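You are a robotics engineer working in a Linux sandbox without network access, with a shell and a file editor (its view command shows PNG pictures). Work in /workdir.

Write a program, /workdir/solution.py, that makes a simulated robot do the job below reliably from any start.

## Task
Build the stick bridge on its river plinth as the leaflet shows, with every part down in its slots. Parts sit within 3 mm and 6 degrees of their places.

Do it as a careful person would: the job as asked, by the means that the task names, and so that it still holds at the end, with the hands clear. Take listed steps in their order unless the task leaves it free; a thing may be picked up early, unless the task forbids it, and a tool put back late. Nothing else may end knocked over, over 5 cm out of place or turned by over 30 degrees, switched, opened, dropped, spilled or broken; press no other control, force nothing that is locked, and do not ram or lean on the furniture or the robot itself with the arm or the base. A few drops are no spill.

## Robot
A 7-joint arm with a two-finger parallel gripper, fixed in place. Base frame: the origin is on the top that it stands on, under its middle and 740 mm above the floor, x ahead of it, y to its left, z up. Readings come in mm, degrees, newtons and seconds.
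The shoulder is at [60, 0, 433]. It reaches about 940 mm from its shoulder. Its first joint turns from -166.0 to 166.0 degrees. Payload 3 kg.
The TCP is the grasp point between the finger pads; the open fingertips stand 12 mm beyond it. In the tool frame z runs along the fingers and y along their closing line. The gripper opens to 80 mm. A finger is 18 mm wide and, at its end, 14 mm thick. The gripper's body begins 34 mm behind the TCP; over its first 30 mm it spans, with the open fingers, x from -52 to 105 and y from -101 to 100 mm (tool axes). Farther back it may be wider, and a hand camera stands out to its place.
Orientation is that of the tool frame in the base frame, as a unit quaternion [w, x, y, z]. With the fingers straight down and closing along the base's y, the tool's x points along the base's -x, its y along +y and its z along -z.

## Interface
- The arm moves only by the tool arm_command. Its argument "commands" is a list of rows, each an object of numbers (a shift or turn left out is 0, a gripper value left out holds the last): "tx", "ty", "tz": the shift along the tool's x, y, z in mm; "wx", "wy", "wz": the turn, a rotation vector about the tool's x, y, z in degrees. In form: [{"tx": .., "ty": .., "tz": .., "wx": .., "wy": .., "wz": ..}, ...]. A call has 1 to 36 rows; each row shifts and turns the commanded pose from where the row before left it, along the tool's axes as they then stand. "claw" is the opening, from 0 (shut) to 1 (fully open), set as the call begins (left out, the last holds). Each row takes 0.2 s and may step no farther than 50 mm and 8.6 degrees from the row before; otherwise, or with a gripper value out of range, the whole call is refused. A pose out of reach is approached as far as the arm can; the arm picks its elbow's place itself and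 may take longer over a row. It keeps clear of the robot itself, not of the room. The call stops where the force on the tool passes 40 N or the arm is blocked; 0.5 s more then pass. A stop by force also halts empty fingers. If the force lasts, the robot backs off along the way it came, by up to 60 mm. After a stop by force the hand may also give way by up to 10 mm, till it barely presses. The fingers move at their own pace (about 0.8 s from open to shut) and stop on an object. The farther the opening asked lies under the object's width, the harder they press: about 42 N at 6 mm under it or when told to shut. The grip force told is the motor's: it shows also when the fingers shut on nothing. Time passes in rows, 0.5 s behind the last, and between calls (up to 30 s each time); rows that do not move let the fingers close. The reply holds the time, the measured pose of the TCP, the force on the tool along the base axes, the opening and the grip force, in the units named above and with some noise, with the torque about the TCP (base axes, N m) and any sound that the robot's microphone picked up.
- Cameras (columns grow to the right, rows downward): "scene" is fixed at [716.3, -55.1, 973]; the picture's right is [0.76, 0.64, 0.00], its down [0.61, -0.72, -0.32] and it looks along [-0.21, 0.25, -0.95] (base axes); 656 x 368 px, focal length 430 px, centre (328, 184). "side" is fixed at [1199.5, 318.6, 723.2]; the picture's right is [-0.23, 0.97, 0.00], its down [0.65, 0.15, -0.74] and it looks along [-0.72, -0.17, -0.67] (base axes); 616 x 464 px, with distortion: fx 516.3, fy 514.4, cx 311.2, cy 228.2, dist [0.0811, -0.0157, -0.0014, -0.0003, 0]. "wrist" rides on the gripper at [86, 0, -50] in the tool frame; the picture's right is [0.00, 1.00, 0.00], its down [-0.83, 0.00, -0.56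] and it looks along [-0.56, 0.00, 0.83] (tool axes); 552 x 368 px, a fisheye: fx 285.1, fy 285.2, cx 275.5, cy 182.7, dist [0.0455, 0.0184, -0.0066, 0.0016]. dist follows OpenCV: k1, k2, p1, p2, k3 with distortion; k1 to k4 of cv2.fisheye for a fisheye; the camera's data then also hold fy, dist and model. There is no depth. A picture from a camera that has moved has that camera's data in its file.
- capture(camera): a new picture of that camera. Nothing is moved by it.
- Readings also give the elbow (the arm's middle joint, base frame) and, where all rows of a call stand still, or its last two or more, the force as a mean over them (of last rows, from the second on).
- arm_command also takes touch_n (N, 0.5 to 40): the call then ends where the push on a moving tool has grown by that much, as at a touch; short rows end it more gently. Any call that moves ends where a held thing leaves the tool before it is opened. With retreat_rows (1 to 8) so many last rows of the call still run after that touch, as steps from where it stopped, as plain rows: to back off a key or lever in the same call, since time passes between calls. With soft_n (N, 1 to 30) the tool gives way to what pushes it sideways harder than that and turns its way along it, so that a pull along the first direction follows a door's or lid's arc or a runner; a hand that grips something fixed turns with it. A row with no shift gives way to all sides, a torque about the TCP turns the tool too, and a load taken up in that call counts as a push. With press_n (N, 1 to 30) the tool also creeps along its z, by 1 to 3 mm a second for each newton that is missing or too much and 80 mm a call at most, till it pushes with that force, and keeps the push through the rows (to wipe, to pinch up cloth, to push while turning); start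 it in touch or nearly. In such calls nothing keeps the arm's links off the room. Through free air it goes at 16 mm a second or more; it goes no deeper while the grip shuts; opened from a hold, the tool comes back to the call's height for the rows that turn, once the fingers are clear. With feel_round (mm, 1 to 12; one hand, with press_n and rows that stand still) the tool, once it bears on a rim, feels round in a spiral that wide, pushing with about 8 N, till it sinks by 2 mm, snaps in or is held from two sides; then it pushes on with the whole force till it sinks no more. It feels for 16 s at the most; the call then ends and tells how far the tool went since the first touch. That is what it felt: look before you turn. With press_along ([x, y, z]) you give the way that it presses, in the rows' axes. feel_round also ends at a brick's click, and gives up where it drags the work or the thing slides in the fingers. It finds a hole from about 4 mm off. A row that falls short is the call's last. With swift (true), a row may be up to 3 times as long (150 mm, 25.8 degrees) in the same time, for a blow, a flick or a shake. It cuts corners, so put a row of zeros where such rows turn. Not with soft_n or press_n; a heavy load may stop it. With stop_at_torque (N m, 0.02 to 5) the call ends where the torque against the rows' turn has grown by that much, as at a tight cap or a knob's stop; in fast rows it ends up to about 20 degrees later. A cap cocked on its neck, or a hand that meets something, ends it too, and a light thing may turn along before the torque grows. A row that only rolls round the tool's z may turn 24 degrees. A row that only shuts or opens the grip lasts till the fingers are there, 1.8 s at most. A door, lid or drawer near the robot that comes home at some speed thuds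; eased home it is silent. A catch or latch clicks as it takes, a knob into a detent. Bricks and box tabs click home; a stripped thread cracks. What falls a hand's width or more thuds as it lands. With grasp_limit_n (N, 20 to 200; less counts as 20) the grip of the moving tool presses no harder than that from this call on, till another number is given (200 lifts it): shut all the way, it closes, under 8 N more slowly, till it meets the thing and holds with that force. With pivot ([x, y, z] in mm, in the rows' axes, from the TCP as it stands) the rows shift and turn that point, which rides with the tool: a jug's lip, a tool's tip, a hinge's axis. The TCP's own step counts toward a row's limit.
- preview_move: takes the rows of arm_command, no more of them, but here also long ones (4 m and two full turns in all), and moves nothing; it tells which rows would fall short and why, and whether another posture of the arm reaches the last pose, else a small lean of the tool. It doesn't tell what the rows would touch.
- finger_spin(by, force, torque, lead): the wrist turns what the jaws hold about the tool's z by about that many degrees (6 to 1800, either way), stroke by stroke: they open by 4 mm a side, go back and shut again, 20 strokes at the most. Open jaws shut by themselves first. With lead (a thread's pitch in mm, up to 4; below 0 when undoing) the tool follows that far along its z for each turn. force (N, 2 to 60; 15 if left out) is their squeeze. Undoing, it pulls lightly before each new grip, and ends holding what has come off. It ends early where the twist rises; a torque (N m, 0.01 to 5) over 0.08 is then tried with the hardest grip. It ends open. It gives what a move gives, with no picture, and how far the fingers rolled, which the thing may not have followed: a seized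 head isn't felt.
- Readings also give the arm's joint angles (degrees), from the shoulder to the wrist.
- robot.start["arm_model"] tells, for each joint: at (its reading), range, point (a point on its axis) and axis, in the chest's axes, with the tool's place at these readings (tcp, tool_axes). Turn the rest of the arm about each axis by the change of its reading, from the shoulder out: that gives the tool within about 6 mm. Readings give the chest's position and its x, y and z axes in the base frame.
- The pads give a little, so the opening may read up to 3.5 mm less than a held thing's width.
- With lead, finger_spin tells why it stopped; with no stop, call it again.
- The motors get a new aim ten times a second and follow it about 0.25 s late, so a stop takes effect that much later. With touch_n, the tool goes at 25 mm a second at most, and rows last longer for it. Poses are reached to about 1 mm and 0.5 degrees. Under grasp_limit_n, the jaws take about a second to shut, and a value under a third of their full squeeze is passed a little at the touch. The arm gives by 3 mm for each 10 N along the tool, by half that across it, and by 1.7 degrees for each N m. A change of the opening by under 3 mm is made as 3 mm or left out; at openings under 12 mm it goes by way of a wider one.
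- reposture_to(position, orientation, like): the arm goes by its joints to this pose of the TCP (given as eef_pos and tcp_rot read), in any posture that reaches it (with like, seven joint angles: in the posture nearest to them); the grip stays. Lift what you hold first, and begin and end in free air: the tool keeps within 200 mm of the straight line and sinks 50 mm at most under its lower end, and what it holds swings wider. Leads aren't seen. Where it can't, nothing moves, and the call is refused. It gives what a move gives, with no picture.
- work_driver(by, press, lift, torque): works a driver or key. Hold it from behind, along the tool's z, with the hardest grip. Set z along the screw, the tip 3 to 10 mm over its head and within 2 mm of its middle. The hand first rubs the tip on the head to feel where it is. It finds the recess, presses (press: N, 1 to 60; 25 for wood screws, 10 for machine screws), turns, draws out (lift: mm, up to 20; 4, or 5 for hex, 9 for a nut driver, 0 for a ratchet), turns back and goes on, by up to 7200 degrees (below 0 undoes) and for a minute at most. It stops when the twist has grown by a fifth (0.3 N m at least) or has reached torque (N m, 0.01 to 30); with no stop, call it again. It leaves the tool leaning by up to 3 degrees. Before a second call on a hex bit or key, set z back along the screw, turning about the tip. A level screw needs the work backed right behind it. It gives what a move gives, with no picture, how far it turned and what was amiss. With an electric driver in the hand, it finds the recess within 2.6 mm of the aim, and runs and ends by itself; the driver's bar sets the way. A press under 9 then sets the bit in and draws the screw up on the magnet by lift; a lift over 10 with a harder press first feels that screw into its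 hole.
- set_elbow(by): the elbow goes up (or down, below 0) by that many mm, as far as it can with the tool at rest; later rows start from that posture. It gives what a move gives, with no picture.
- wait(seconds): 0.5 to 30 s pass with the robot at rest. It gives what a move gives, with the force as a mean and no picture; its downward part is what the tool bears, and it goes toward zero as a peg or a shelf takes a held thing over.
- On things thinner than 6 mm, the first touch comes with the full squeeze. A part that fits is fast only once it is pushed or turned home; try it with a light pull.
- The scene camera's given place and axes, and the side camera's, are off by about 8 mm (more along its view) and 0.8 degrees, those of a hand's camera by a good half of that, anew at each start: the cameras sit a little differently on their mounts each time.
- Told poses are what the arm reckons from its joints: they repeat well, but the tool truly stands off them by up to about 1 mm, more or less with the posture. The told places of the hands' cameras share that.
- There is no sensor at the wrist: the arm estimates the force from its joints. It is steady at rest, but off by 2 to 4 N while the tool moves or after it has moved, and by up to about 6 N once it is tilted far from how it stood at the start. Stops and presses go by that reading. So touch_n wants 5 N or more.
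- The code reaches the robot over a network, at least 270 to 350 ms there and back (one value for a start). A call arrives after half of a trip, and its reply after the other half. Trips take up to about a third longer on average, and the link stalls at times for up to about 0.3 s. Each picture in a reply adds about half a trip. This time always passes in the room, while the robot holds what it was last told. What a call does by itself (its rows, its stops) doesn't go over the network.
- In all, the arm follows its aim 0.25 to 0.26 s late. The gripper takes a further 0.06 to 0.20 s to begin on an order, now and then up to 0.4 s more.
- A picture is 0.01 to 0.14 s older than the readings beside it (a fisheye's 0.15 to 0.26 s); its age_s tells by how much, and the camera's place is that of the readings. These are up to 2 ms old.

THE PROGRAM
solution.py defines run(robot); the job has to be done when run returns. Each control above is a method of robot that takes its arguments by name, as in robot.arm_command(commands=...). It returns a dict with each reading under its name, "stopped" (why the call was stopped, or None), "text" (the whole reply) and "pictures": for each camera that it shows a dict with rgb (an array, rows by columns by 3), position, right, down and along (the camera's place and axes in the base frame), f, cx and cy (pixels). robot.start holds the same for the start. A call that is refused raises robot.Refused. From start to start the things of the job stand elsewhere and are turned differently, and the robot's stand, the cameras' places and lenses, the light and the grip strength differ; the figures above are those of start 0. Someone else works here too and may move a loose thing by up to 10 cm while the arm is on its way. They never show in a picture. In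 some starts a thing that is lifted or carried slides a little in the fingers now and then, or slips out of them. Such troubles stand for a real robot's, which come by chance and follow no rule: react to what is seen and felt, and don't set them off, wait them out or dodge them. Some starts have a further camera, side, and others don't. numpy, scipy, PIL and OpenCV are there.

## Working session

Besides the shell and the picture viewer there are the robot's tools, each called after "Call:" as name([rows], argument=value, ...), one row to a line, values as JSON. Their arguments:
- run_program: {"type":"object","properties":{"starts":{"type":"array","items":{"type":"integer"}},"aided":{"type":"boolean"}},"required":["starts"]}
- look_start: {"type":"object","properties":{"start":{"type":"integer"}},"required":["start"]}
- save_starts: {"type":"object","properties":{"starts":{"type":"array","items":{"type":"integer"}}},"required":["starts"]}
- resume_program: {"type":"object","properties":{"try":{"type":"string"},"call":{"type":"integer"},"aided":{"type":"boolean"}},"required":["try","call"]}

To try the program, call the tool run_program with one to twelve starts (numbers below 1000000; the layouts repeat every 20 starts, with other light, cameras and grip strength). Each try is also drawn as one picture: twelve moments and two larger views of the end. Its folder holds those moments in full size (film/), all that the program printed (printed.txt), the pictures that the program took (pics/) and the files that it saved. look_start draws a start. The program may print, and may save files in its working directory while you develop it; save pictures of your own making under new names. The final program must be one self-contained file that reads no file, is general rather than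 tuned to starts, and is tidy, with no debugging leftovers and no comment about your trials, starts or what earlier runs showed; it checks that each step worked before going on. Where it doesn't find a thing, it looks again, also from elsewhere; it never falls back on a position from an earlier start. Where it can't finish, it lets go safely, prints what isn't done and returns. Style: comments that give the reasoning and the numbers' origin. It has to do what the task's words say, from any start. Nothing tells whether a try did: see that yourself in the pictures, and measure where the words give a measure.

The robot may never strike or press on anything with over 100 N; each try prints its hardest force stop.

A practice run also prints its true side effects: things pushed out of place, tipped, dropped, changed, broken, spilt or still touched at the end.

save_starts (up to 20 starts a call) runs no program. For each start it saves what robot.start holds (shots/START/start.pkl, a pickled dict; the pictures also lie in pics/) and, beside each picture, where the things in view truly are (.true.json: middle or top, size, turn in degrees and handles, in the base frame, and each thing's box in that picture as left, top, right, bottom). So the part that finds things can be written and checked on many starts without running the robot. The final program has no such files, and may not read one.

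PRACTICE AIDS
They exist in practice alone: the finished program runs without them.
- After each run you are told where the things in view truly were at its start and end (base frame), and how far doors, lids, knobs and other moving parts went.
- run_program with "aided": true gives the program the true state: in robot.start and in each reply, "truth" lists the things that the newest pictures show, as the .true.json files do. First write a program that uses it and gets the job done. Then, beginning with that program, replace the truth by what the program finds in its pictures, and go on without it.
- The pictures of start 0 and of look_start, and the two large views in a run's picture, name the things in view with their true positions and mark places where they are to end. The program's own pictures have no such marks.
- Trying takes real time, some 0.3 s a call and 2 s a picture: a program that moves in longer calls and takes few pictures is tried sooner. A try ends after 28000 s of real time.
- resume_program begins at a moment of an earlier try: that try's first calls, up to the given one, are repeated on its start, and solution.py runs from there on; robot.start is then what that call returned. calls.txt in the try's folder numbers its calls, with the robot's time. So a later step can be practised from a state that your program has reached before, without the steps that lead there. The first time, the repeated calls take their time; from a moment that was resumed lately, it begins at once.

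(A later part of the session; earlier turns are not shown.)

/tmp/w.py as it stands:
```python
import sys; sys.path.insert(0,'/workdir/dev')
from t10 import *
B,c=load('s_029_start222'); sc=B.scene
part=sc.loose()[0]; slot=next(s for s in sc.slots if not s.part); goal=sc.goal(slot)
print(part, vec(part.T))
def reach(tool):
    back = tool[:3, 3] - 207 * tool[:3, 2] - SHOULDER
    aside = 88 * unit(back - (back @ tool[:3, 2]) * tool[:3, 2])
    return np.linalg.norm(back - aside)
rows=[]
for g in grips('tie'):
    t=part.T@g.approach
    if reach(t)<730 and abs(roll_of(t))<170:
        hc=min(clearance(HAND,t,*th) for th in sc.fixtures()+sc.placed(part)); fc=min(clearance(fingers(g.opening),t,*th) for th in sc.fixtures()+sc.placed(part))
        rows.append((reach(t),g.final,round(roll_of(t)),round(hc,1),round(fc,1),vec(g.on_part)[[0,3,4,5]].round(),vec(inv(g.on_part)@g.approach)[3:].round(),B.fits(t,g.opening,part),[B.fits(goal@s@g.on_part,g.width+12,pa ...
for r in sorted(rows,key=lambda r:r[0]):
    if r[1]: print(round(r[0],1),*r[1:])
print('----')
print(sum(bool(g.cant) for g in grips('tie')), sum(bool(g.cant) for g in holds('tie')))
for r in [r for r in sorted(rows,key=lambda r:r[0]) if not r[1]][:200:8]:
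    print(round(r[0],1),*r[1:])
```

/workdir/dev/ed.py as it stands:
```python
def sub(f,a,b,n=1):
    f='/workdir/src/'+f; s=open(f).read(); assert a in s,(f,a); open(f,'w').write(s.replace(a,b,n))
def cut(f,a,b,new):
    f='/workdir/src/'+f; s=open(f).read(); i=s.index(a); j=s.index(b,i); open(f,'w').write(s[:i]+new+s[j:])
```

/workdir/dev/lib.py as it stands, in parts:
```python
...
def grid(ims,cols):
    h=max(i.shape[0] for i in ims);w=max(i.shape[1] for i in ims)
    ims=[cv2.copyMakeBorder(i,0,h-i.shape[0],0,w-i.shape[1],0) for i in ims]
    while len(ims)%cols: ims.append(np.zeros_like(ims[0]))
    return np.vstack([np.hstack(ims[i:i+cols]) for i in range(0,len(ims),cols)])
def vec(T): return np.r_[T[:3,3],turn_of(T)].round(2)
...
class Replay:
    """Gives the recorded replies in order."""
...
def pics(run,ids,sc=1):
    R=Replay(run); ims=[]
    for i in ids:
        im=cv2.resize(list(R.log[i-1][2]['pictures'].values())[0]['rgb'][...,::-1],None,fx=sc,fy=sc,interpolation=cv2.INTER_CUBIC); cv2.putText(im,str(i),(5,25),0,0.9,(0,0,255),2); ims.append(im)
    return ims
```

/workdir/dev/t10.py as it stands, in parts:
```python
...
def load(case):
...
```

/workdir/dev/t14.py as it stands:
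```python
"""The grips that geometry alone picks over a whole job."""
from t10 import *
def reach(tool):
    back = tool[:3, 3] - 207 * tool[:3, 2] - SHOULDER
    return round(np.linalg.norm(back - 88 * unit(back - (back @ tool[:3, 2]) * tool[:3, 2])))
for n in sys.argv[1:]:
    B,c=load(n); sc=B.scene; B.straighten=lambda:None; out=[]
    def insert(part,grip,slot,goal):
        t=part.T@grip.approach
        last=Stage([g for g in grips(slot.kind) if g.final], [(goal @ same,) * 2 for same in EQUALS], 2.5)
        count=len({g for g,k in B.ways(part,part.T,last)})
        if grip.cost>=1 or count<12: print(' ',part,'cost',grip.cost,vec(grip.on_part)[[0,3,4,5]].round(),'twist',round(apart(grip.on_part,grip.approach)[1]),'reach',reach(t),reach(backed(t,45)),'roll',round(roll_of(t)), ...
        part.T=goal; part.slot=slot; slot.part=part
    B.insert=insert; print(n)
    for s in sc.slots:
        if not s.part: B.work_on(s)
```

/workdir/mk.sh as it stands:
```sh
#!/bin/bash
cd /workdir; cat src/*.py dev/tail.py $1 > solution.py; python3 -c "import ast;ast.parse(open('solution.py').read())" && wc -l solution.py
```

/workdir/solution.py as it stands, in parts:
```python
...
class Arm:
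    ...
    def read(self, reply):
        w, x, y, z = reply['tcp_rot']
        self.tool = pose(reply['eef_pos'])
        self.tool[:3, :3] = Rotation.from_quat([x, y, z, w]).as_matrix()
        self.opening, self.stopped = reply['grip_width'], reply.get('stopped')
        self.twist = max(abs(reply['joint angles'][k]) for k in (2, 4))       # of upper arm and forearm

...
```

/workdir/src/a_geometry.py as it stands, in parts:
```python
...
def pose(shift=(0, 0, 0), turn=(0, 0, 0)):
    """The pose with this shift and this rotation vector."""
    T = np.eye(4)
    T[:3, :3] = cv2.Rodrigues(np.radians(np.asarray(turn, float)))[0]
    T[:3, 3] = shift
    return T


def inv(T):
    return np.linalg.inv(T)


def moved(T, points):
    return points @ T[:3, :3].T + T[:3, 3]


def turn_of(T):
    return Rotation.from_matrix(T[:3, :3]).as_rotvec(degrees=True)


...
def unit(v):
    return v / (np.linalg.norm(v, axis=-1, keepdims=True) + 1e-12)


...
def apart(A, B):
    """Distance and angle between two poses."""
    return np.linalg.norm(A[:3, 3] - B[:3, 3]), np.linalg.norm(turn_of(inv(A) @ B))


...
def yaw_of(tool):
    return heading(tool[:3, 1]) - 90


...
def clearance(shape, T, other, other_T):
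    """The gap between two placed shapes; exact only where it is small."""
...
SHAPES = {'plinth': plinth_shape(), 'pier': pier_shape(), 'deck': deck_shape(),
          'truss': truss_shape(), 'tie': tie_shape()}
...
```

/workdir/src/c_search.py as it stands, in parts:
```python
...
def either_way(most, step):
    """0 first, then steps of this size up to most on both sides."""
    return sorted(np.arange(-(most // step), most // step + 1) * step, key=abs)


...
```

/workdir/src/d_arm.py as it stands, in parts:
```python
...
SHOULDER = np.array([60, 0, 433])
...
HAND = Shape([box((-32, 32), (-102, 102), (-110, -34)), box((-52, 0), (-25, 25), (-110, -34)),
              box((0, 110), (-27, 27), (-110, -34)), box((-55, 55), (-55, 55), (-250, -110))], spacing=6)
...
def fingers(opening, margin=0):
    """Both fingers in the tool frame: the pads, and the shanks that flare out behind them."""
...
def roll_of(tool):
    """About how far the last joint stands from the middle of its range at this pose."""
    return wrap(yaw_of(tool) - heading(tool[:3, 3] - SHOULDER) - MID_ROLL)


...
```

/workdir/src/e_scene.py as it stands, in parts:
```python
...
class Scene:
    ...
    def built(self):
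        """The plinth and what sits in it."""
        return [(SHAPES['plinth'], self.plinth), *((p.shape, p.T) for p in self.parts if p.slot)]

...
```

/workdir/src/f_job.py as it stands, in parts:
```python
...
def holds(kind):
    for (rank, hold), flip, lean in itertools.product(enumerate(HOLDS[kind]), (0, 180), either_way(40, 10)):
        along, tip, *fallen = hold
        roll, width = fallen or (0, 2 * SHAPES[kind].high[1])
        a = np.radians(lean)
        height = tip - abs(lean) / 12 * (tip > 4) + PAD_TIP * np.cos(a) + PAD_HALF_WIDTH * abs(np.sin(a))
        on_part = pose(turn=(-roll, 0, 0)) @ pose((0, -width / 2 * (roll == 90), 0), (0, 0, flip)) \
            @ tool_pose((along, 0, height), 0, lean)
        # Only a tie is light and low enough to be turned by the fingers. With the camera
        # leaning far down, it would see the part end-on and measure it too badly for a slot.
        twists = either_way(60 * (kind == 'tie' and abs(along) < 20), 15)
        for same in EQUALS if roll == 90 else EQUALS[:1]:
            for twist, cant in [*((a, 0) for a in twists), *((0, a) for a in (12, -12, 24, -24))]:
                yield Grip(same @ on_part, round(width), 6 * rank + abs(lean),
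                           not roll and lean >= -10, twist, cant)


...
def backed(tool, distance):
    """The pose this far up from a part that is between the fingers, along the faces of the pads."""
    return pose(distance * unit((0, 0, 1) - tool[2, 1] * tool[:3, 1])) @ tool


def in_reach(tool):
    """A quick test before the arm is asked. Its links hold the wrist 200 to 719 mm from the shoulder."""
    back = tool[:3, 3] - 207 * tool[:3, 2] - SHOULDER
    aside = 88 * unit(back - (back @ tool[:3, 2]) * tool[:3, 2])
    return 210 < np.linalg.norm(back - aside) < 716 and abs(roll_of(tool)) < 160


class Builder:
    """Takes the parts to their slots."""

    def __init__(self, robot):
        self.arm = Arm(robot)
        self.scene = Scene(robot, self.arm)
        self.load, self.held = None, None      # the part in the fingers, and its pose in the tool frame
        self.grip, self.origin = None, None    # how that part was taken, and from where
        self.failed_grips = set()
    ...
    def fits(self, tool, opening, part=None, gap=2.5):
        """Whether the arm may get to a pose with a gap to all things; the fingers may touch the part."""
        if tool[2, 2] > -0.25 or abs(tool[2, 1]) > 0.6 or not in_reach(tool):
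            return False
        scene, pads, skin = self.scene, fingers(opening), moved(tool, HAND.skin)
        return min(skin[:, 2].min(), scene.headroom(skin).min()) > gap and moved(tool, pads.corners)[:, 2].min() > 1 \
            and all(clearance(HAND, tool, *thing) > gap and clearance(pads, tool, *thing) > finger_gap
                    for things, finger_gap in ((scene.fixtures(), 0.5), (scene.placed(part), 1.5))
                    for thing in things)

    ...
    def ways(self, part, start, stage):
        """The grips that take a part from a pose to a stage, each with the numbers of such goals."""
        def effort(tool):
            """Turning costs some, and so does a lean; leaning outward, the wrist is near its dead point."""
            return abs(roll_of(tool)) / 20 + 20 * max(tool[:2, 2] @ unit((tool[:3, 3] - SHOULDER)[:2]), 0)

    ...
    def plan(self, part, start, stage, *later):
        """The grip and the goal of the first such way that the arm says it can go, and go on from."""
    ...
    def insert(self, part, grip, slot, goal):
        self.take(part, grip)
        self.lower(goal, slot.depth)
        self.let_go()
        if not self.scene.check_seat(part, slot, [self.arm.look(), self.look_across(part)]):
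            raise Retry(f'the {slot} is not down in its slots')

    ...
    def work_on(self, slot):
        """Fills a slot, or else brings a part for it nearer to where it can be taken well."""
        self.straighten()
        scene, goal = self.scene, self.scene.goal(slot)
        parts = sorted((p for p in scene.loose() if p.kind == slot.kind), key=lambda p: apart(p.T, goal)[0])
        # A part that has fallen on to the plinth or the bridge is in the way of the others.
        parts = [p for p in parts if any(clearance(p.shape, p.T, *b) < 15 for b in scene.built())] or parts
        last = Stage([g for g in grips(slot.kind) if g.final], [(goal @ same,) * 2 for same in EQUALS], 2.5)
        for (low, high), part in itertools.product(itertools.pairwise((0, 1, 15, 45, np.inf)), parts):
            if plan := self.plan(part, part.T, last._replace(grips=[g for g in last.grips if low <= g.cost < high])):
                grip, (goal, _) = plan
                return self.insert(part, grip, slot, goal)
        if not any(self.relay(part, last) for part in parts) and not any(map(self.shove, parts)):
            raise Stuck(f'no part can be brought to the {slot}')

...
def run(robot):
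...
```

```bash
cd /workdir/dev && python3 snap.py 029_start222 >/dev/null; python3 /tmp/w.py | head -14; python3 - <<'E'
from lib import *
part=SHAPES['tie'],np.eye(4)
for g in holds('tie'):
    if abs(g.on_part[0,3])<1 and apart(g.on_part,g.approach)[1]>40 and g.on_part[1,1]>0 and turn_of(inv(g.on_part)@g.approach)[2]<0: print(vec(g.on_part)[4],round(apart(g.on_part,g.approach)[1]),g.opening,round(clearance(HAND, g.approach, *part),1), round(clearance(fingers(g.opening), g.approach, *part),1))
E
```

```text
tie at (756, 464, 18) [755.84 464.48  17.72  -0.05   0.08 135.25]
711.8 True 117 20.0 2.0 [ -10.   -0. -150.   -0.] [ 30.  -0. -52.] True [True, True]
715.3 True 101 16.8 2.0 [  10.   -0. -150.   -0.] [ 22.  -0. -39.] True [True, True]
716.7 True 102 16.9 2.0 [   0.   -0. -150.   -0.] [ 22.  -0. -39.] False [True, True]
718.3 True 102 19.9 2.0 [ -10.   -0. -150.   -0.] [ 22.  -0. -39.] False [True, True]
721.0 True 86 8.7 1.2 [  10.   -0. -140.   -0.] [ 19.  -0. -23.] False [True, True]
722.1 True 87 8.7 1.2 [   0.   -0. -140.   -0.] [ 19.  -0. -23.] False [True, True]
723.2 True 87 8.7 1.2 [ -10.   -0. -140.   -0.] [ 19.  -0. -23.] False [True, True]
726.1 True 117 20.0 2.8 [ -10.   -0. -160.   -0.] [ 21.   0. -56.] False [True, True]
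727.3 True 86 20.0 2.0 [  10.   -0. -150.   -0.] [ 15.  -0. -26.] False [True, True]
728.5 True 87 20.0 2.0 [   0.   -0. -150.   -0.] [ 15.  -0. -26.] False [True, True]
728.5 True 101 20.0 2.8 [  10.   -0. -160.   -0.] [ 15.   0. -42.] False [True, True]
729.8 True 87 17.6 2.0 [ -10.   -0. -150.   -0.] [ 15.  -0. -26.] False [True, True]
----
180.0 45 47 20.0 3.2
180.0 60 67 20.0 2.6
170.0 45 47 20.0 2.1
170.0 60 67 20.0 1.3
-170.0 45 47 20.0 2.1
-170.0 60 67 20.0 1.3
160.0 45 47 20.0 1.7
160.0 60 67 20.0 -0.1
-160.0 45 47 20.0 1.7
-160.0 60 67 20.0 -0.1
150.0 45 47 15.9 0.9
150.0 60 67 17.8 -1.2
-150.0 45 47 16.0 0.9
-150.0 60 67 17.8 -1.2
140.0 45 47 10.9 0.3
140.0 60 67 15.1 -0.7
-140.0 45 47 10.9 0.3
-140.0 60 67 15.1 -0.7
```

```bash
cd /workdir/dev && python3 - <<'E'
from ed import *
cut('f_job.py', "def in_reach(tool):", "class Builder", '''def strain(tool):
    """A cost for poses near the ends of the reach: the wrist gets 200 to 719 mm from the shoulder."""
    back = tool[:3, 3] - 207 * tool[:3, 2] - SHOULDER
    span = np.linalg.norm(back - 88 * unit(back - (back @ tool[:3, 2]) * tool[:3, 2]))
    if not 205 < span < 718 or abs(roll_of(tool)) > 160:
        return np.inf
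    return 3 * max(220 - span, 0) + 10 * max(span - 708, 0)


def toil(grip, start):
    """The cost of taking a part that lies so."""
    take = start @ grip.approach
    return grip.cost + strain(take) + strain(backed(take, 45))


def effort(tool):
    """Turning costs a little, and so does a lean outward, where the wrist is near its dead point."""
    return abs(roll_of(tool)) / 20 + 20 * max(tool[:2, 2] @ unit((tool[:3, 3] - SHOULDER)[:2]), 0)


''')
sub('f_job.py', "or not in_reach(tool):", "or strain(tool) == np.inf:")
cut('f_job.py', "        def effort(tool):", "                puts = ", """        grips = [grip for grip in stage.grips if grip not in self.failed_grips and toil(grip, start) < np.inf]
        for grip in sorted(grips, key=lambda grip: toil(grip, start) + effort(start @ grip.approach)):
            take = start @ grip.approach
            if self.fits(take, grip.opening, part):
""")
sub('f_job.py', "either_way(60 * (kind == 'tie' and abs(along) < 20), 15)", "either_way(60 if abs(along) < 20 else 45, 15) if kind == 'tie' else [0]")
sub('f_job.py', """            if plan := self.plan(part, part.T, last._replace(grips=[g for g in last.grips if low <= g.cost < high])):
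""", """            choice = [grip for grip in last.grips if low <= toil(grip, part.T) < high]
            if plan := self.plan(part, part.T, last._replace(grips=choice)):
""")
sub('f_job.py', """        grips = [grip for grip in stage.grips if grip not in self.failed_grips and toil(grip, start) < np.inf]
        for grip in sorted(grips, key=lambda grip: toil(grip, start) + effort(start @ grip.approach)):
            take = start @ grip.approach
            if self.fits(take, grip.opening, part):
""", """        ranks = {grip: toil(grip, start) + effort(start @ grip.approach) for grip in stage.grips}
        for grip in sorted(ranks, key=ranks.get):
            take = start @ grip.approach
            if ranks[grip] < np.inf and grip not in self.failed_grips and self.fits(take, grip.opening, part):
""")
E
python3 snap.py 029_start222 27 >/dev/null; time python3 t14.py s_029_start{222,227,226,229,231,235} | grep -v pier; cd ..; ./mk.sh
```

```text
s_029_start222
  truss at (312, 27, 28) cost 10 [-28.   0. 170.   0.] twist 0 reach 248 228 roll 89 options 16
  tie at (674, 475, 18) cost 40 [   0.   -0. -170.   -0.] twist 15 reach 704 693 roll 67 options 124
  tie at (766, 384, 18) cost 60 [   0.   -0. -150.   -0.] twist 15 reach 707 694 roll 77 options 39
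  tie at (756, 464, 18) cost 126 [  10.   -0. -150.   -0.] twist 45 reach 715 701 roll 101 options 3
s_029_start227
  deck at (235, 205, 25) cost 10 [   0. -179.    0.   16.] twist 0 reach 265 235 roll 41 options 26
  tie at (281, 55, 18) cost 20 [   0.   -0. -160.   -0.] twist 0 reach 258 230 roll -104 options 110
  tie at (189, 147, 18) cost 96 [  10.   -0. -150.   -0.] twist 30 reach 257 227 roll -106 options 4
  tie at (199, 66, 18) cost 70 [   0.   -0. -140.   -0.] twist 15 reach 262 232 roll -100 options 11
s_029_start226
  truss at (239, -151, 27) cost 26 [-30. 177.  -0.  31.] twist 0 reach 258 239 roll -90 options 13
  tie at (812, -221, 19) cost 26 [  10.   -0. -160.   -0.] twist 0 reach 708 696 roll 61 options 79
  tie at (863, -156, 19) cost 100 [   0.   -0. -140.   -0.] twist 30 reach 704 689 roll 86 options 14
s_029_start229
  tie at (371, 712, 19) cost 10 [   0.   -0. -170.   -0.] twist 0 reach 704 693 roll 69 options 138
  tie at (307, 762, 19) cost 60 [   0.   -0. -150.   -0.] twist 15 reach 704 690 roll 78 options 42
s_029_start231
  tie at (423, 712, 19) cost 36 [  10.   -0. -150.   -0.] twist 0 reach 706 693 roll 71 options 54
  tie at (357, 763, 18) cost 90 [   0.   -0. -150.   -0.] twist 30 reach 704 689 roll 96 options 20
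s_029_start235
  tie at (237, 143, 19) cost 100 [  0. 169.  -0.  62.] twist 30 reach 340 318 roll -24 options 33
  tie at (187, 208, 19) cost 76 [-10. 169.  -0.  62.] twist 15 reach 363 343 roll -30 options 4
1671 solution.py
real	0m34.895s
user	0m34.511s
sys	0m0.136s
```

Call:
run_program(starts=[242,247,246,251])

```text
start 242: the program ran to its end; ended at 505 s after 269 calls; force stops 0; side effects: none; picture: runs/030_start242/film.png
truly, at the start (base frame, mm): bridge pier middle [489.0, 77.0, 39.0], turned 135.0 degrees; bridge pier middle [573.0, 162.0, 39.0], turned 135.0 degrees; bridge pier middle [658.0, 247.0, 39.0], turned 135.0 degrees; road deck middle [718.0, 325.0, 31.0], turned 135.0 degrees; road deck middle [617.0, 427.0, 31.0], turned 135.0 degrees; side truss middle [358.0, 74.0, 57.0], turned 135.0 degrees; side truss middle [312.0, 28.0, 57.0], turned 135.0 degrees; cross tie middle [766.0, 383.0, 26.0], turned 45.0 degrees; cross tie middle [674.0, 474.0, 26.0], turned 45.0 degrees; cross tie middle [755.0, 464.0, 26.0], turned 45.0 degrees; stick bridge leaflet middle [324.0, 446.0, 133.0], turned 46.0 degrees; river plinth middle [482.0, 254.0, 25.0], turned 45.0 degrees; red craft board middle [513.0, 222.0, 18.0], turned 45.0 degrees
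truly, at the end (base frame, mm): bridge pier middle [401.0, 172.0, 43.0], turned -135.0 degrees; bridge pier middle [482.0, 253.0, 43.0], turned -135.0 degrees; bridge pier middle [562.0, 334.0, 43.0], turned -135.0 degrees; road deck middle [522.0, 293.0, 57.0], turned 45.0 degrees; road deck middle [442.0, 213.0, 57.0], turned 45.0 degrees; side truss middle [458.0, 277.0, 83.0], turned 45.0 degrees; side truss middle [505.0, 231.0, 83.0], turned 45.0 degrees; cross tie middle [441.0, 213.0, 114.0], turned 46.0 degrees; cross tie middle [482.0, 254.0, 114.0], turned 46.0 degrees; cross tie middle [522.0, 295.0, 114.0], turned 45.0 degrees; river plinth middle [481.0, 253.0, 25.0], turned 45.0 degrees; red craft board middle [513.0, 222.0, 18.0], turned 45.0 degrees; stick bridge leaflet middle [324.0, 446.0, 133.0], turned 46.0 degrees
calls 269 pictures 61 previews 16 t [505.1] cpu 38

start 247: the program ran to its end; ended at 747 s after 378 calls; force stops 0; side effects: none; picture: runs/030_start247/film.png
truly, at the start (base frame, mm): bridge pier middle [466.0, 453.0, 39.0], turned -45.0 degrees; bridge pier middle [381.0, 368.0, 39.0], turned -45.0 degrees; bridge pier middle [296.0, 283.0, 39.0], turned -45.0 degrees; road deck middle [236.0, 205.0, 31.0], turned -45.0 degrees; road deck middle [338.0, 103.0, 31.0], turned -45.0 degrees; side truss middle [597.0, 457.0, 57.0], turned -45.0 degrees; side truss middle [643.0, 503.0, 57.0], turned -45.0 degrees; cross tie middle [189.0, 148.0, 26.0], turned -135.0 degrees; cross tie middle [281.0, 56.0, 26.0], turned -135.0 degrees; cross tie middle [199.0, 66.0, 26.0], turned -135.0 degrees; stick bridge leaflet middle [734.0, 180.0, 133.0], turned -139.0 degrees
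truly, at the end (base frame, mm): bridge pier middle [555.0, 357.0, 43.0], turned 45.0 degrees; bridge pier middle [482.0, 285.0, 43.0], turned 45.0 degrees; bridge pier middle [393.0, 196.0, 43.0], turned 45.0 degrees; road deck middle [432.0, 236.0, 53.0], turned -135.0 degrees; road deck middle [527.0, 330.0, 51.0], turned -135.0 degrees; side truss middle [512.0, 269.0, 88.0], turned -135.0 degrees; side truss middle [466.0, 315.0, 88.0], turned -135.0 degrees; cross tie middle [514.0, 316.0, 117.0], turned -135.0 degrees; cross tie middle [490.0, 292.0, 119.0], turned -135.0 degrees; cross tie middle [199.0, 66.0, 26.0], turned -135.0 degrees; stick bridge leaflet middle [734.0, 180.0, 133.0], turned -139.0 degrees; river plinth middle [474.0, 276.0, 25.0], turned -135.0 degrees; red craft board middle [441.0, 308.0, 18.0], turned -135.0 degrees
[24] RETRY moved: pier at (467, 454, 19)
[258] UNSEATED tie at (-57, 0, 88) of the plinth [ 0.68  0.58  3.58  0.12 -0.08 -0.36] 3.66 0.87
[258] RETRY the tie at (-57, 0, 88) of the plinth is not down in its slots
[271] RETRY out of place: deck at (513, 316, 53), tie at (473, 276, 108)
[349] RETRY out of place: deck at (433, 235, 53), truss at (496, 253, 53), truss at (449, 299, 53)
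Not done: no part can be brought to the deck at (-57, 0, 34) of the plinth
calls 378 pictures 96 previews 52 t [746.5] cpu 290

start 246: the program ran to its end; ended at 592 s after 311 calls; force stops 0; side effects: none; picture: runs/030_start246/film.png
truly, at the start (base frame, mm): bridge pier middle [400.0, -241.0, 39.0], turned 90.0 degrees; bridge pier middle [520.0, -241.0, 39.0], turned 90.0 degrees; bridge pier middle [640.0, -241.0, 39.0], turned 90.0 degrees; road deck middle [738.0, -228.0, 31.0], turned 90.0 degrees; road deck middle [738.0, -84.0, 31.0], turned 90.0 degrees; side truss middle [305.0, -151.0, 57.0], turned 90.0 degrees; side truss middle [240.0, -151.0, 57.0], turned 90.0 degrees; cross tie middle [812.0, -221.0, 26.0], turned 0.0 degrees; cross tie middle [812.0, -91.0, 26.0], turned 0.0 degrees; cross tie middle [862.0, -156.0, 26.0], turned 0.0 degrees; river plinth middle [520.0, -111.0, 25.0], turned 0.0 degrees; red craft board middle [520.0, -156.0, 18.0], turned 0.0 degrees; stick bridge leaflet middle [562.0, 194.0, 133.0], turned 7.0 degrees
truly, at the end (base frame, mm): bridge pier middle [406.0, -112.0, 43.0], turned 180.0 degrees; bridge pier middle [520.0, -111.0, 43.0], turned -180.0 degrees; bridge pier middle [634.0, -111.0, 43.0], turned -180.0 degrees; road deck middle [576.0, -111.0, 57.0], turned 0.0 degrees; road deck middle [463.0, -111.0, 57.0], turned 0.0 degrees; side truss middle [520.0, -78.0, 83.0], turned 0.0 degrees; side truss middle [520.0, -145.0, 83.0], turned -180.0 degrees; cross tie middle [463.0, -111.0, 114.0], turned 1.0 degrees; cross tie middle [520.0, -112.0, 114.0], turned 1.0 degrees; cross tie middle [577.0, -111.0, 114.0], turned 1.0 degrees; river plinth middle [520.0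, -111.0, 25.0], turned 0.0 degrees; red craft board middle [520.0, -156.0, 18.0], turned 0.0 degrees; stick bridge leaflet middle [562.0, 194.0, 133.0], turned 7.0 degrees
[47] RETRY moved: pier at (520, -241, 19)
calls 311 pictures 70 previews 25 t [592.0] cpu 50

start 251: the program ran to its end; ended at 499 s after 269 calls; force stops 0; side effects: none; picture: runs/030_start251/film.png
truly, at the start (base frame, mm): bridge pier middle [441.0, 300.0, 39.0], turned 180.0 degrees; bridge pier middle [441.0, 420.0, 39.0], turned 180.0 degrees; bridge pier middle [441.0, 540.0, 39.0], turned 180.0 degrees; road deck middle [428.0, 638.0, 31.0], turned 180.0 degrees; road deck middle [284.0, 638.0, 31.0], turned 180.0 degrees; side truss middle [351.0, 205.0, 57.0], turned 180.0 degrees; side truss middle [351.0, 140.0, 57.0], turned 180.0 degrees; cross tie middle [421.0, 712.0, 26.0], turned 90.0 degrees; cross tie middle [291.0, 712.0, 26.0], turned 90.0 degrees; cross tie middle [356.0, 762.0, 26.0], turned 90.0 degrees; stick bridge leaflet middle [33.0, 508.0, 133.0], turned 91.0 degrees; river plinth middle [311.0, 420.0, 25.0], turned 90.0 degrees; red craft board middle [356.0, 420.0, 18.0], turned 90.0 degrees
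truly, at the end (base frame, mm): bridge pier middle [311.0, 306.0, 43.0], turned -90.0 degrees; bridge pier middle [312.0, 420.0, 43.0], turned -90.0 degrees; bridge pier middle [312.0, 534.0, 43.0], turned -90.0 degrees; road deck middle [311.0, 478.0, 57.0], turned 90.0 degrees; road deck middle [311.0, 364.0, 57.0], turned 90.0 degrees; side truss middle [279.0, 421.0, 83.0], turned -90.0 degrees; side truss middle [345.0, 420.0, 83.0], turned -90.0 degrees; cross tie middle [312.0, 364.0, 114.0], turned 90.0 degrees; cross tie middle [312.0, 421.0, 114.0], turned 89.0 degrees; cross tie middle [312.0, 478.0, 114.0], turned 89.0 degrees; river plinth middle [311.0, 420.0, 25.0], turned 90.0 degrees; red craft board middle [356.0, 420.0, 18.0], turned 90.0 degrees; stick bridge leaflet middle [33.0, 508.0, 133.0], turned 91.0 degrees
calls 269 pictures 61 previews 16 t [498.7] cpu 38
```

```bash
cd /workdir; grep -v -E "  hunt|refreshed|candidate" runs/030_start247/debug.txt | awk -F'[][]' '$2>=200 && $2<=272' | cut -c1-140; python3 - <<'E'
import sys; sys.path.insert(0,'/workdir/dev')
from lib import *
R=Replay('030_start247')
for i in range(232,260):
    n,k,r=R.log[i]
    if n not in('capture','preview_move'): print(i+1,n[:5],len(k.get('commands',[])),{a:b for a,b in k.items() if a in('claw','touch_n')},r['eef_pos'],r['grip_width'],r['ft_force'],np.round(r['joint angles']),(r.get('stopped') or '')[:30])
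ids=[i+1 for i,(n,k,r) in enumerate(R.log) if n=='capture' and 228<i<260]
print(ids)
cv2.imwrite('/workdir/pics/a.png',grid(pics('030_start247',ids),3))
E
```

```text
[202]   registered [-1.09 -0.68 -0.2   0.03 -0.03 -0.14] 0.66
[202]   registered [-1.2  -0.83 -0.01  0.15 -0.08 -0.22] 0.64
[202]   placed truss at (0, -33, 34) of the plinth [ 0.3  -0.33 -0.11  0.07 -0.07 -0.04] 0.05 0.66
[202]    level [ 0.28 -0.29 -0.03  0.09 -0.01 -0.07] 0.66
[205] TAKE tie at (280, 55, 19) [   0.      0.     17.69   -0.   -160.     -0.  ] [0. 0. 0.]
[209]   close look [ 0.61  0.99  0.21 -0.   -0.06 -0.17] 0.97
[215]   gripped 10.90 [-0.11  0.48  0.28  0.08 -0.06 -0.06]
[219]   registered [-0.6   0.06 -0.21  0.06 -0.09 -0.14] 0.63
[219]   in hand tie [ 0.32  0.07  0.25 -0.01 -0.87 -0.17] 0.91
[224]   pushed to [-0.36  0.94 -0.12  0.25 -0.24  0.05]
[225]   registered [-0.3   0.46 -0.21 -0.04 -0.12 -0.11] 0.67
[225]   in hand tie [ 0.37  0.03 -0.48 -0.02  0.15 -0.03] 0.92
[225]   seat [0.51 0.07 0.46] [0.6  0.2  0.67]
[230]   registered [-0.5   0.36 -0.3  -0.01 -0.02 -0.16] 0.63
[230]   registered [-0.06  0.14  0.18  0.02 -0.02 -0.19] 0.56
[230]   placed tie at (0, 0, 88) of the plinth [-0.02  0.78  0.47  2.81  0.22 -0.1 ] 0.94 0.92
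[230]    level [ 0.06  0.32  0.04  0.01 -0.   -0.13] 0.86
[233] TAKE tie at (188, 148, 19) [  10.      0.     17.39   -0.   -150.     -0.  ] [ 15.    -0.   -25.98]
[236]   close look [ 0.46  0.71  0.11  0.01 -0.04 -0.14] 0.59
[239]   gripped 10.90 [ 0.63 -0.   -0.29 -0.32 -0.14  0.11]
[243]   registered [ 1.12 -0.19 -0.71 -0.04  0.   -0.22] 0.29
[243] SLIDE tie [ 3.95 -0.14  4.05  0.2  -9.4  -0.28] 0.97
[245]   registered [ 0.7   0.53  0.55  0.01 -0.08 -0.23] 0.33
[245]   in hand tie [ 0.34  0.1  -1.14  0.02  0.83 -0.02] 0.99
[250]      ! arm_command stopped in row 6: the force on the tool changed by as much a  [-1.5, 0.1, -0.6]
[251]      ! arm_command stopped in row 6: the force on the tool changed by as much a  [-1.5, 1.1, 0.2]
[252]      ! arm_command stopped in row 4: the force on the tool changed by as much a  [-2.0, 1.2, 1.2]
[252]   pushed to [ 2.59  0.54 -4.52  0.24  0.06  0.18]
[253]   registered [ 0.7   0.3   0.57  0.01 -0.12 -0.26] 0.33
[253]   in hand tie [-0.06  0.1   0.2  -0.09  0.22  0.13] 0.98
[253]   seat [ 0.77 -0.18  4.86] [1.1  0.11 5.14]
[258]   registered [ 1.02 -0.2   0.15  0.06 -0.01 -0.25] 0.37
[258]   registered [ 0.41 -0.37  0.35 -0.03 -0.03 -0.17] 0.30
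[258] UNSEATED tie at (-57, 0, 88) of the plinth [ 0.68  0.58  3.58  0.12 -0.08 -0.36] 3.66 0.87
[258] RETRY the tie at (-57, 0, 88) of the plinth is not down in its slots
[271]   registered [ 0.47  0.5  -0.65 -0.   -0.03 -0.16] 0.30
[271]   registered [ 1.28  0.34 -0.13 -0.04 -0.05 -0.2 ] 0.29
[271]   registered [ 0.84  0.46  0.13  0.07 -0.1  -0.15] 0.27
[271]   registered [ 1.39  0.51 -0.12  0.07  0.   -0.27] 0.34
[271]   inspected deck at (-57, 0, 34) of the plinth [ 2.03  0.43 -1.48  0.26  1.19 -0.03] 0.33
[271]   inspected deck at (57, 0, 34) of the plinth [ 0.86 -0.71 -0.37  0.29  0.23 -0.01] 0.43
[271]   inspected tie at (0, 0, 88) of the plinth [ 0.77  2.08 -0.08  0.15 -0.01 -0.68] 0.18
[271] RETRY out of place: deck at (513, 316, 53), tie at (473, 276, 108)
234 arm_c 36 {'claw': 0.45} [205.2, 146.4, 88.3] 35.7 [-0.9, 0.2, 2.2] [ 28.  20.  12. 166.  56.  22.  -5.] 
235 arm_c 1 {'claw': 0.45} [195.8, 141.4, 81.1] 35.7 [-1.2, -0.4, 0.2] [ 25.  23.  14. 166.  63.  21. -10.] 
237 arm_c 5 {} [196.4, 140.0, 52.5] 35.7 [-0.6, -0.2, 1.4] [ 24.  31.  15. 162.  66.  18. -15.] 
238 arm_c 4 {'touch_n': 8} [195.6, 140.8, 36.6] 35.7 [0.0, 0.8, 1.3] [ 22.  36.  17. 160.  70.  14. -20.] 
239 arm_c 1 {'claw': 0.0} [195.8, 140.8, 37.0] 10.9 [-0.2, 0.4, 1.9] [ 22.  35.  17. 160.  70.  14. -20.] 
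240 arm_c 3 {} [195.8, 141.6, 142.7] 11.1 [-1.0, 0.6, 0.6] [ 27.   3.  11. 174.  48.  31.   6.] 
241 arm_c 10 {} [521.0, 308.4, 163.4] 11.1 [-1.2, -0.2, 2.0] [ 28.  32.  -1. 116.  40.  50.  41.] 
242 arm_c 3 {} [520.8, 309.3, 147.8] 11.1 [-0.6, -1.8, 4.5] [ 28.  34.  -0. 116.  40.  48.  40.] 
244 arm_c 2 {} [523.9, 306.1, 146.0] 11.1 [-0.2, -0.2, 0.6] [ 23.  37.   2. 111.  44.  57.  36.] 
246 arm_c 2 {} [524.4, 305.5, 133.1] 11.1 [0.1, 0.2, -0.2] [ 23.  39.   2. 111.  44.  55.  36.] 
247 arm_c 1 {} [523.6, 305.8, 133.2] 11.1 [0.7, 0.6, -0.4] [ 23.  38.   2. 111.  44.  55.  36.] 
248 arm_c 1 {} [523.5, 305.5, 134.3] 11.1 [0.2, 0.4, -0.3] [ 23.  38.   2. 111.  44.  55.  36.] 
249 arm_c 1 {} [524.0, 306.4, 133.9] 11.1 [0.2, 0.8, -0.4] [ 23.  38.   2. 111.  44.  55.  36.] 
250 arm_c 9 {'touch_n': 8} [524.5, 305.1, 131.8] 11.1 [-1.5, 0.1, -0.6] [ 23.  39.   2. 111.  44.  55.  35.] stopped in row 6: the force on
251 arm_c 8 {'touch_n': 8} [524.8, 305.5, 129.9] 11.1 [-1.5, 1.1, 0.2] [ 23.  39.   2. 111.  44.  55.  35.] stopped in row 6: the force on
252 arm_c 6 {'touch_n': 8} [524.9, 305.6, 129.9] 11.1 [-2.0, 1.2, 1.2] [ 23.  39.   2. 111.  44.  55.  36.] stopped in row 4: the force on
254 arm_c 1 {'claw': 0.3} [523.9, 306.3, 129.5] 24.1 [-1.9, 0.7, 0.1] [ 23.  39.   2. 111.  44.  55.  36.] 
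255 arm_c 3 {} [523.9, 306.1, 174.1] 24.1 [-0.9, 0.9, 0.1] [ 23.  33.   1. 113.  42.  58.  39.] 
257 arm_c 16 {'claw': 1.0} [513.9, 316.3, 230.1] 79.8 [0.7, -0.7, 0.0] [ 31.  19.   4. 127.  -2.  34.  -9.] 
259 arm_c 1 {'claw': 1.0} [514.0, 316.3, 230.0] 79.8 [0.7, -0.7, -0.1] [ 31.  19.   4. 127.  -2.  34.  -9.] 
[230, 236, 243, 245, 253, 256, 258]
```

View /workdir/pics/a.png

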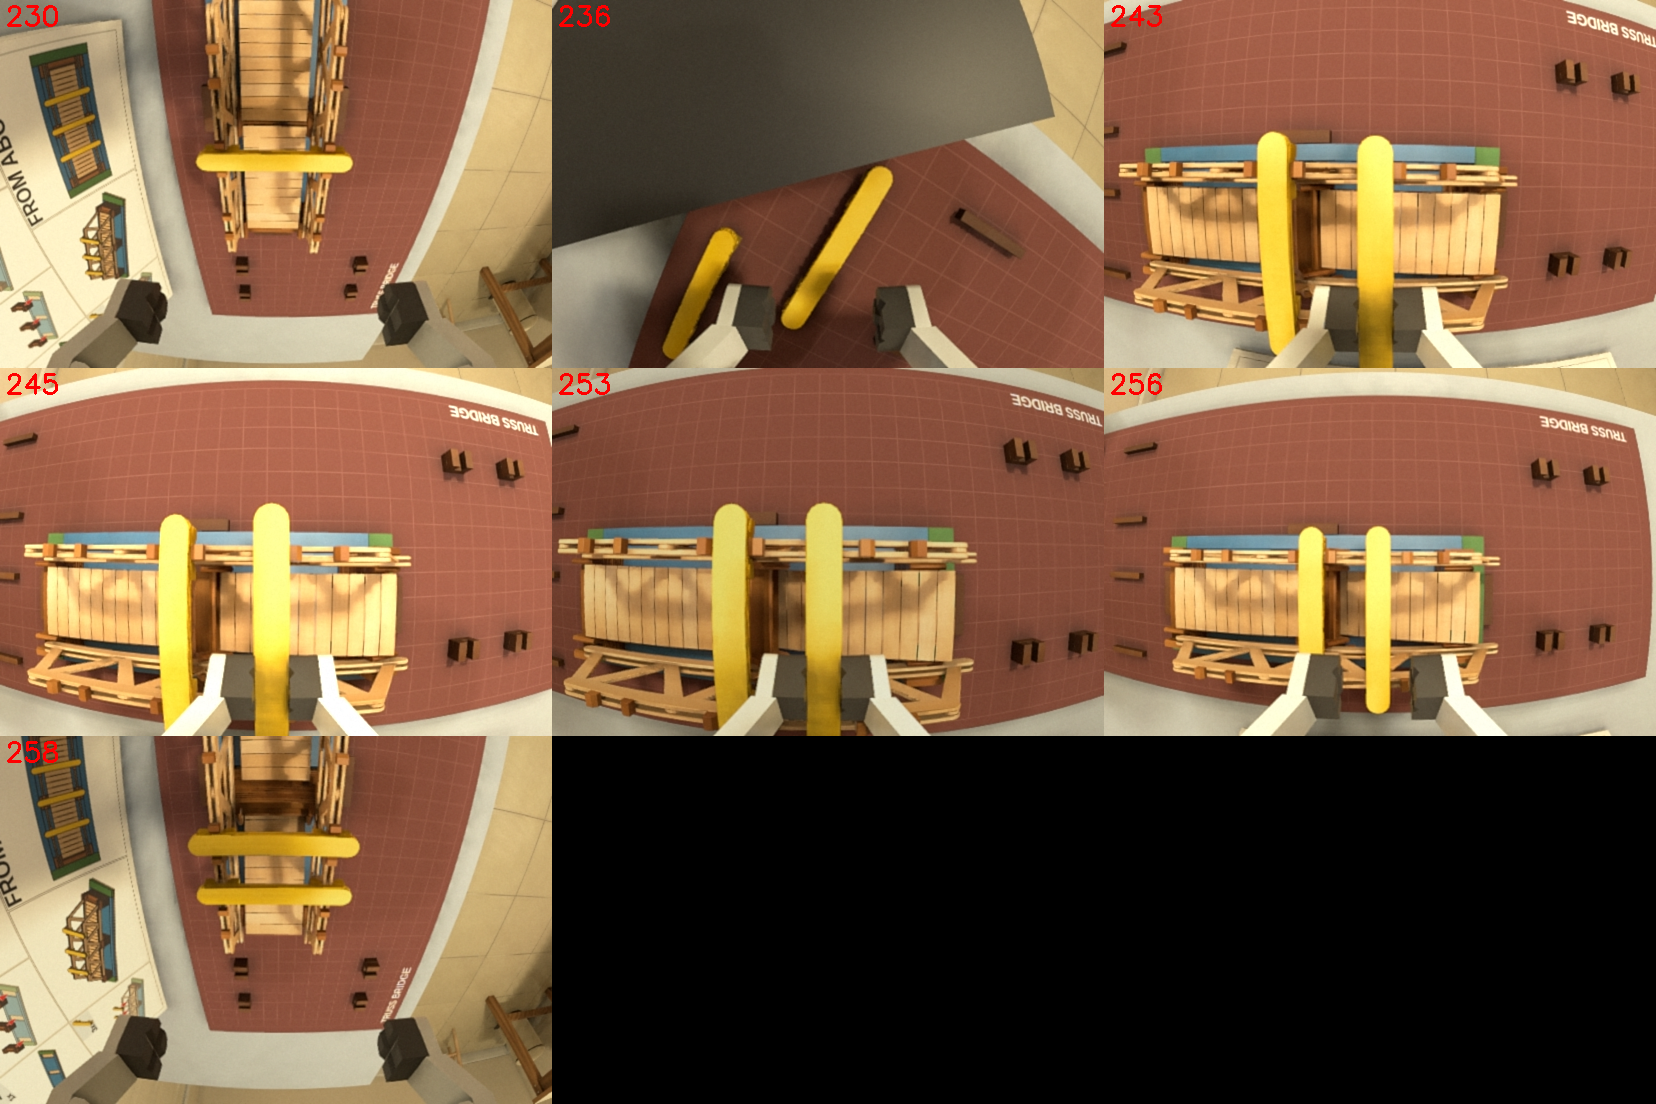

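```bash
cd /workdir/dev; cat > /tmp/p.py <<'E'
import sys; sys.path.insert(0,'/workdir/dev')
import subprocess
from t10 import *
subprocess.run(['python3','snap.py','030_start247','240'],capture_output=True)
B,c=load('s_030_start247'); sc=B.scene
R=Replay('030_start247')
for i in (233,239,240): print(i+1,R.log[i][2]['t']-R.log[i-1][2]['t'],[l for l in R.log[i][2]['text'].split('\n') if not any(l.startswith(k) for k in ('t:','eef','tcp','ft_','torque','grip','finger','joint','elbow','chest'))])
T=c['tool']; held=inv(pose((10,0,17.39),(0,-150,0)))
for row in R.log[240][1]['commands']:
    T=T@pose([row[k] for k in('tx','ty','tz')],[row[k] for k in('wx','wy','wz')])
    print(vec(T)[:3].round(),round(yaw_of(T)),'tie',moved(T@held,SHAPES['tie'].corners)[:,2].min().round(),'hand',moved(T,HAND.skin)[:,2].min().round(),'gap',[round(min(clearance(s,U,*b) for b in sc.built()),1) for s,U in ((HAND,T),(fingers(11),T),(SHAPES['tie'],T@held))], {k:round(v,1) for k,v in row.items()})
E
python3 /tmp/p.py; ls ../runs/030_start247/film; sed -n '239,243p' ../runs/030_start247/calls.txt
```

```text
00_0s.png
01_28s.png
02_73s.png
03_116s.png
04_148s.png
05_190s.png
06_241s.png
07_304s.png
08_379s.png
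09_472s.png
10_592s.png
11_747s.png
239 443.9 s arm_command
240 445.4 s arm_command
241 448.2 s arm_command
242 449.6 s arm_command
243 449.9 s captureTraceback (most recent call last):
  File "/tmp/p.py", line 7, in <module>
    for i in (233,239,240): print(i+1,R.log[i][2]['t']-R.log[i-1][2]['t'],[l for l in R.log[i][2]['text'].split('\n') if not any(l.startswith(k) for k in ('t:','eef','tcp','ft_','torque','grip','finger','joint','elbow','chest'))])
                                                       ~~~~~~~~~~~~~^^^^^
KeyError: 't'
```

```bash
cd /workdir/dev; sed -i "s/R.log\[i\]\[2\]\['t'\]-R.log\[i-1\]\[2\]\['t'\],//; s/, {k:round(v,1) for k,v in row.items()})/)/" /tmp/p.py; python3 /tmp/p.py
```

```text
234 []
240 []
241 []
[227. 158. 147.] -18 tie 129.0 hand 150.0 gap [20.0, 50.0, 50.0]
[258. 174. 150.] -21 tie 133.0 hand 154.0 gap [20.0, 50.0, 50.0]
[289. 190. 154.] -24 tie 137.0 hand 158.0 gap [20.0, 20.0, 20.0]
[321. 206. 158.] -27 tie 141.0 hand 162.0 gap [20.0, 20.0, 20.0]
[355. 223. 160.] -30 tie 142.0 hand 163.0 gap [20.0, 20.0, 20.0]
[389. 241. 161.] -33 tie 144.0 hand 165.0 gap [20.0, np.float32(19.5), 20.0]
[424. 259. 163.] -36 tie 145.0 hand 166.0 gap [20.0, 20.0, 20.0]
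[458. 277. 164.] -39 tie 147.0 hand 168.0 gap [20.0, 20.0, 20.0]
[489. 293. 164.] -42 tie 146.0 hand 167.0 gap [20.0, 20.0, 20.0]
[520. 309. 163.] -45 tie 146.0 hand 167.0 gap [20.0, 20.0, 20.0]
```

```bash
cd /workdir; grep -h -A4 "TAKE tie at (18" runs/029_start227/debug.txt runs/026_start2{03,08,10}/debug.txt | grep -E "SLIDE|in hand" | cut -c1-100; python3 - <<'E'
import pickle
s,log,_=pickle.load(open('/workdir/runs/030_start247/log.pkl','rb'))
rows=log[240][1]['commands']
open('/workdir/solution.py','w').write(f'''
import numpy as np
ROWS={rows!r}
def run(robot):
    robot.capture(camera='scene')
    r=robot.arm_command(commands=ROWS)
    print(r['t'],r['eef_pos'],r['joint angles'])
    robot.capture(camera='scene')
''')
E
```

```text
[247] SLIDE tie [-1.67 -0.13  3.6  -0.05 -9.79  0.06] 0.93
[289] SLIDE tie [-1.87  0.03  3.76 -0.34 -9.88  0.47] 0.98
[331] SLIDE tie [ -0.49  -0.26   1.9   -0.4  -10.9    0.44] 0.94
[200] SLIDE tie [-1.74 -0.13  4.44 -0.24 -9.49  0.26] 0.98
```

Call:
resume_program(try="030_start247", call=240)

```text
start 247: the program ran to its end; ended at 449 s after 3 calls; force stops 0; side effects: tb tie0 is still touched; picture: runs/031_start247/film.png
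truly, at the start (base frame, mm): bridge pier middle [466.0, 453.0, 39.0], turned -45.0 degrees; bridge pier middle [381.0, 368.0, 39.0], turned -45.0 degrees; bridge pier middle [296.0, 283.0, 39.0], turned -45.0 degrees; road deck middle [236.0, 205.0, 31.0], turned -45.0 degrees; road deck middle [338.0, 103.0, 31.0], turned -45.0 degrees; side truss middle [597.0, 457.0, 57.0], turned -45.0 degrees; side truss middle [643.0, 503.0, 57.0], turned -45.0 degrees; cross tie middle [189.0, 148.0, 26.0], turned -135.0 degrees; cross tie middle [281.0, 56.0, 26.0], turned -135.0 degrees; cross tie middle [199.0, 66.0, 26.0], turned -135.0 degrees; stick bridge leaflet middle [734.0, 180.0, 133.0], turned -139.0 degrees
truly, at the end (base frame, mm): bridge pier middle [559.0, 361.0, 45.0], turned 45.0 degrees; bridge pier middle [482.0, 286.0, 50.0], turned 43.0 degrees; bridge pier middle [393.0, 196.0, 43.0], turned 45.0 degrees; road deck middle [435.0, 239.0, 45.0], turned -135.0 degrees; road deck middle [523.0, 326.0, 63.0], turned -136.0 degrees; side truss middle [504.0, 262.0, 91.0], turned -136.0 degrees; side truss middle [460.0, 311.0, 91.0], turned -136.0 degrees; cross tie middle [512.0, 316.0, 145.0], turned -134.0 degrees; cross tie middle [483.0, 288.0, 122.0], turned -138.0 degrees; cross tie middle [199.0, 66.0, 26.0], turned -135.0 degrees; river plinth middle [474.0, 277.0, 25.0], turned -135.0 degrees; red craft board middle [441.0, 308.0, 18.0], turned -135.0 degrees; stick bridge leaflet middle [734.0, 180.0, 133.0], turned -139.0 degrees
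448.6 [521.2, 308.2, 162.9] [28.1, 31.9, -0.9, 116.1, 39.6, 49.4, 41.4]
```

```bash
cd /workdir; ls runs/031_start247/pics runs/031_start247/film; python3 - <<'E'
import cv2,glob,numpy as np
fs=sorted(glob.glob('/workdir/runs/031_start247/film/*.png'))
ims=[cv2.imread(f) for f in fs]; print(ims[0].shape)
ps=[cv2.imread(f) for f in sorted(glob.glob('/workdir/runs/031_start247/pics/*scene.png'))]
cv2.imwrite('/workdir/pics/a.png',np.hstack([cv2.resize(p,None,fx=1.2,fy=1.2) for p in ps[-2:]]))
E
```

```text
runs/031_start247/film:
00_0s.png
01_22s.png
02_66s.png
03_98s.png
04_122s.png
05_159s.png
06_190s.png
07_241s.png
08_288s.png
09_338s.png
10_424s.png
11_449s.png

runs/031_start247/pics:
276_scene.json
276_scene.png
278_scene.json
278_scene.png
(400, 640, 3)
```

View /workdir/runs/031_start247/film.png

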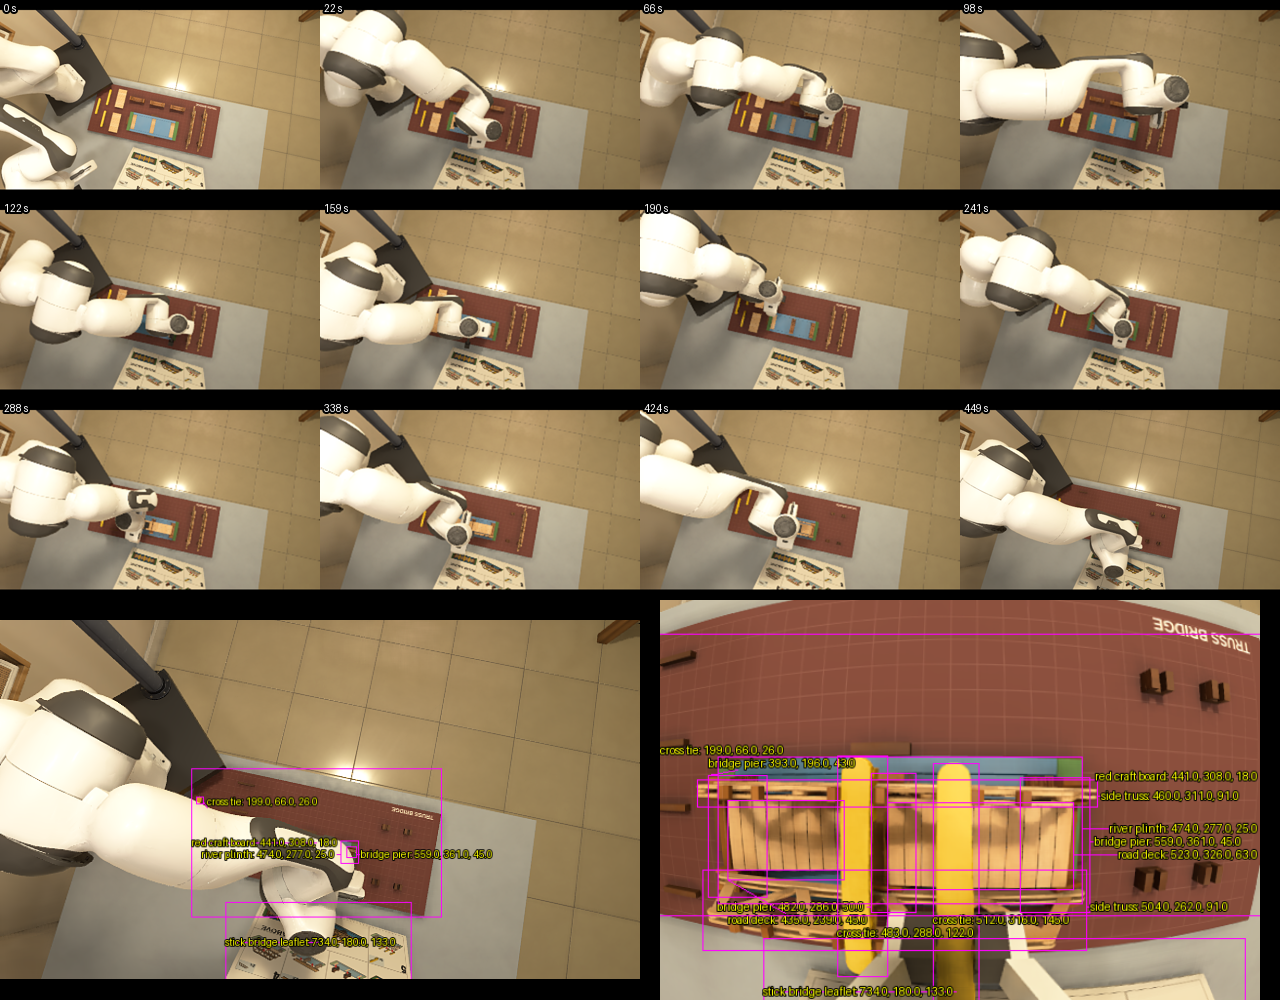

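```bash
cd /workdir; python3 - <<'E'
s=open('/workdir/solution.py').read().split('def run')[0]
open('/workdir/solution.py','w').write(s+'''
def run(robot):
    robot.capture(camera='wrist')
    for row in ROWS:
        r=robot.arm_command(commands=[row])
        print(r['t'],r['eef_pos'],np.round(r['joint angles']))
        robot.capture(camera='wrist')
''')
E
```

```text
(no output)
```

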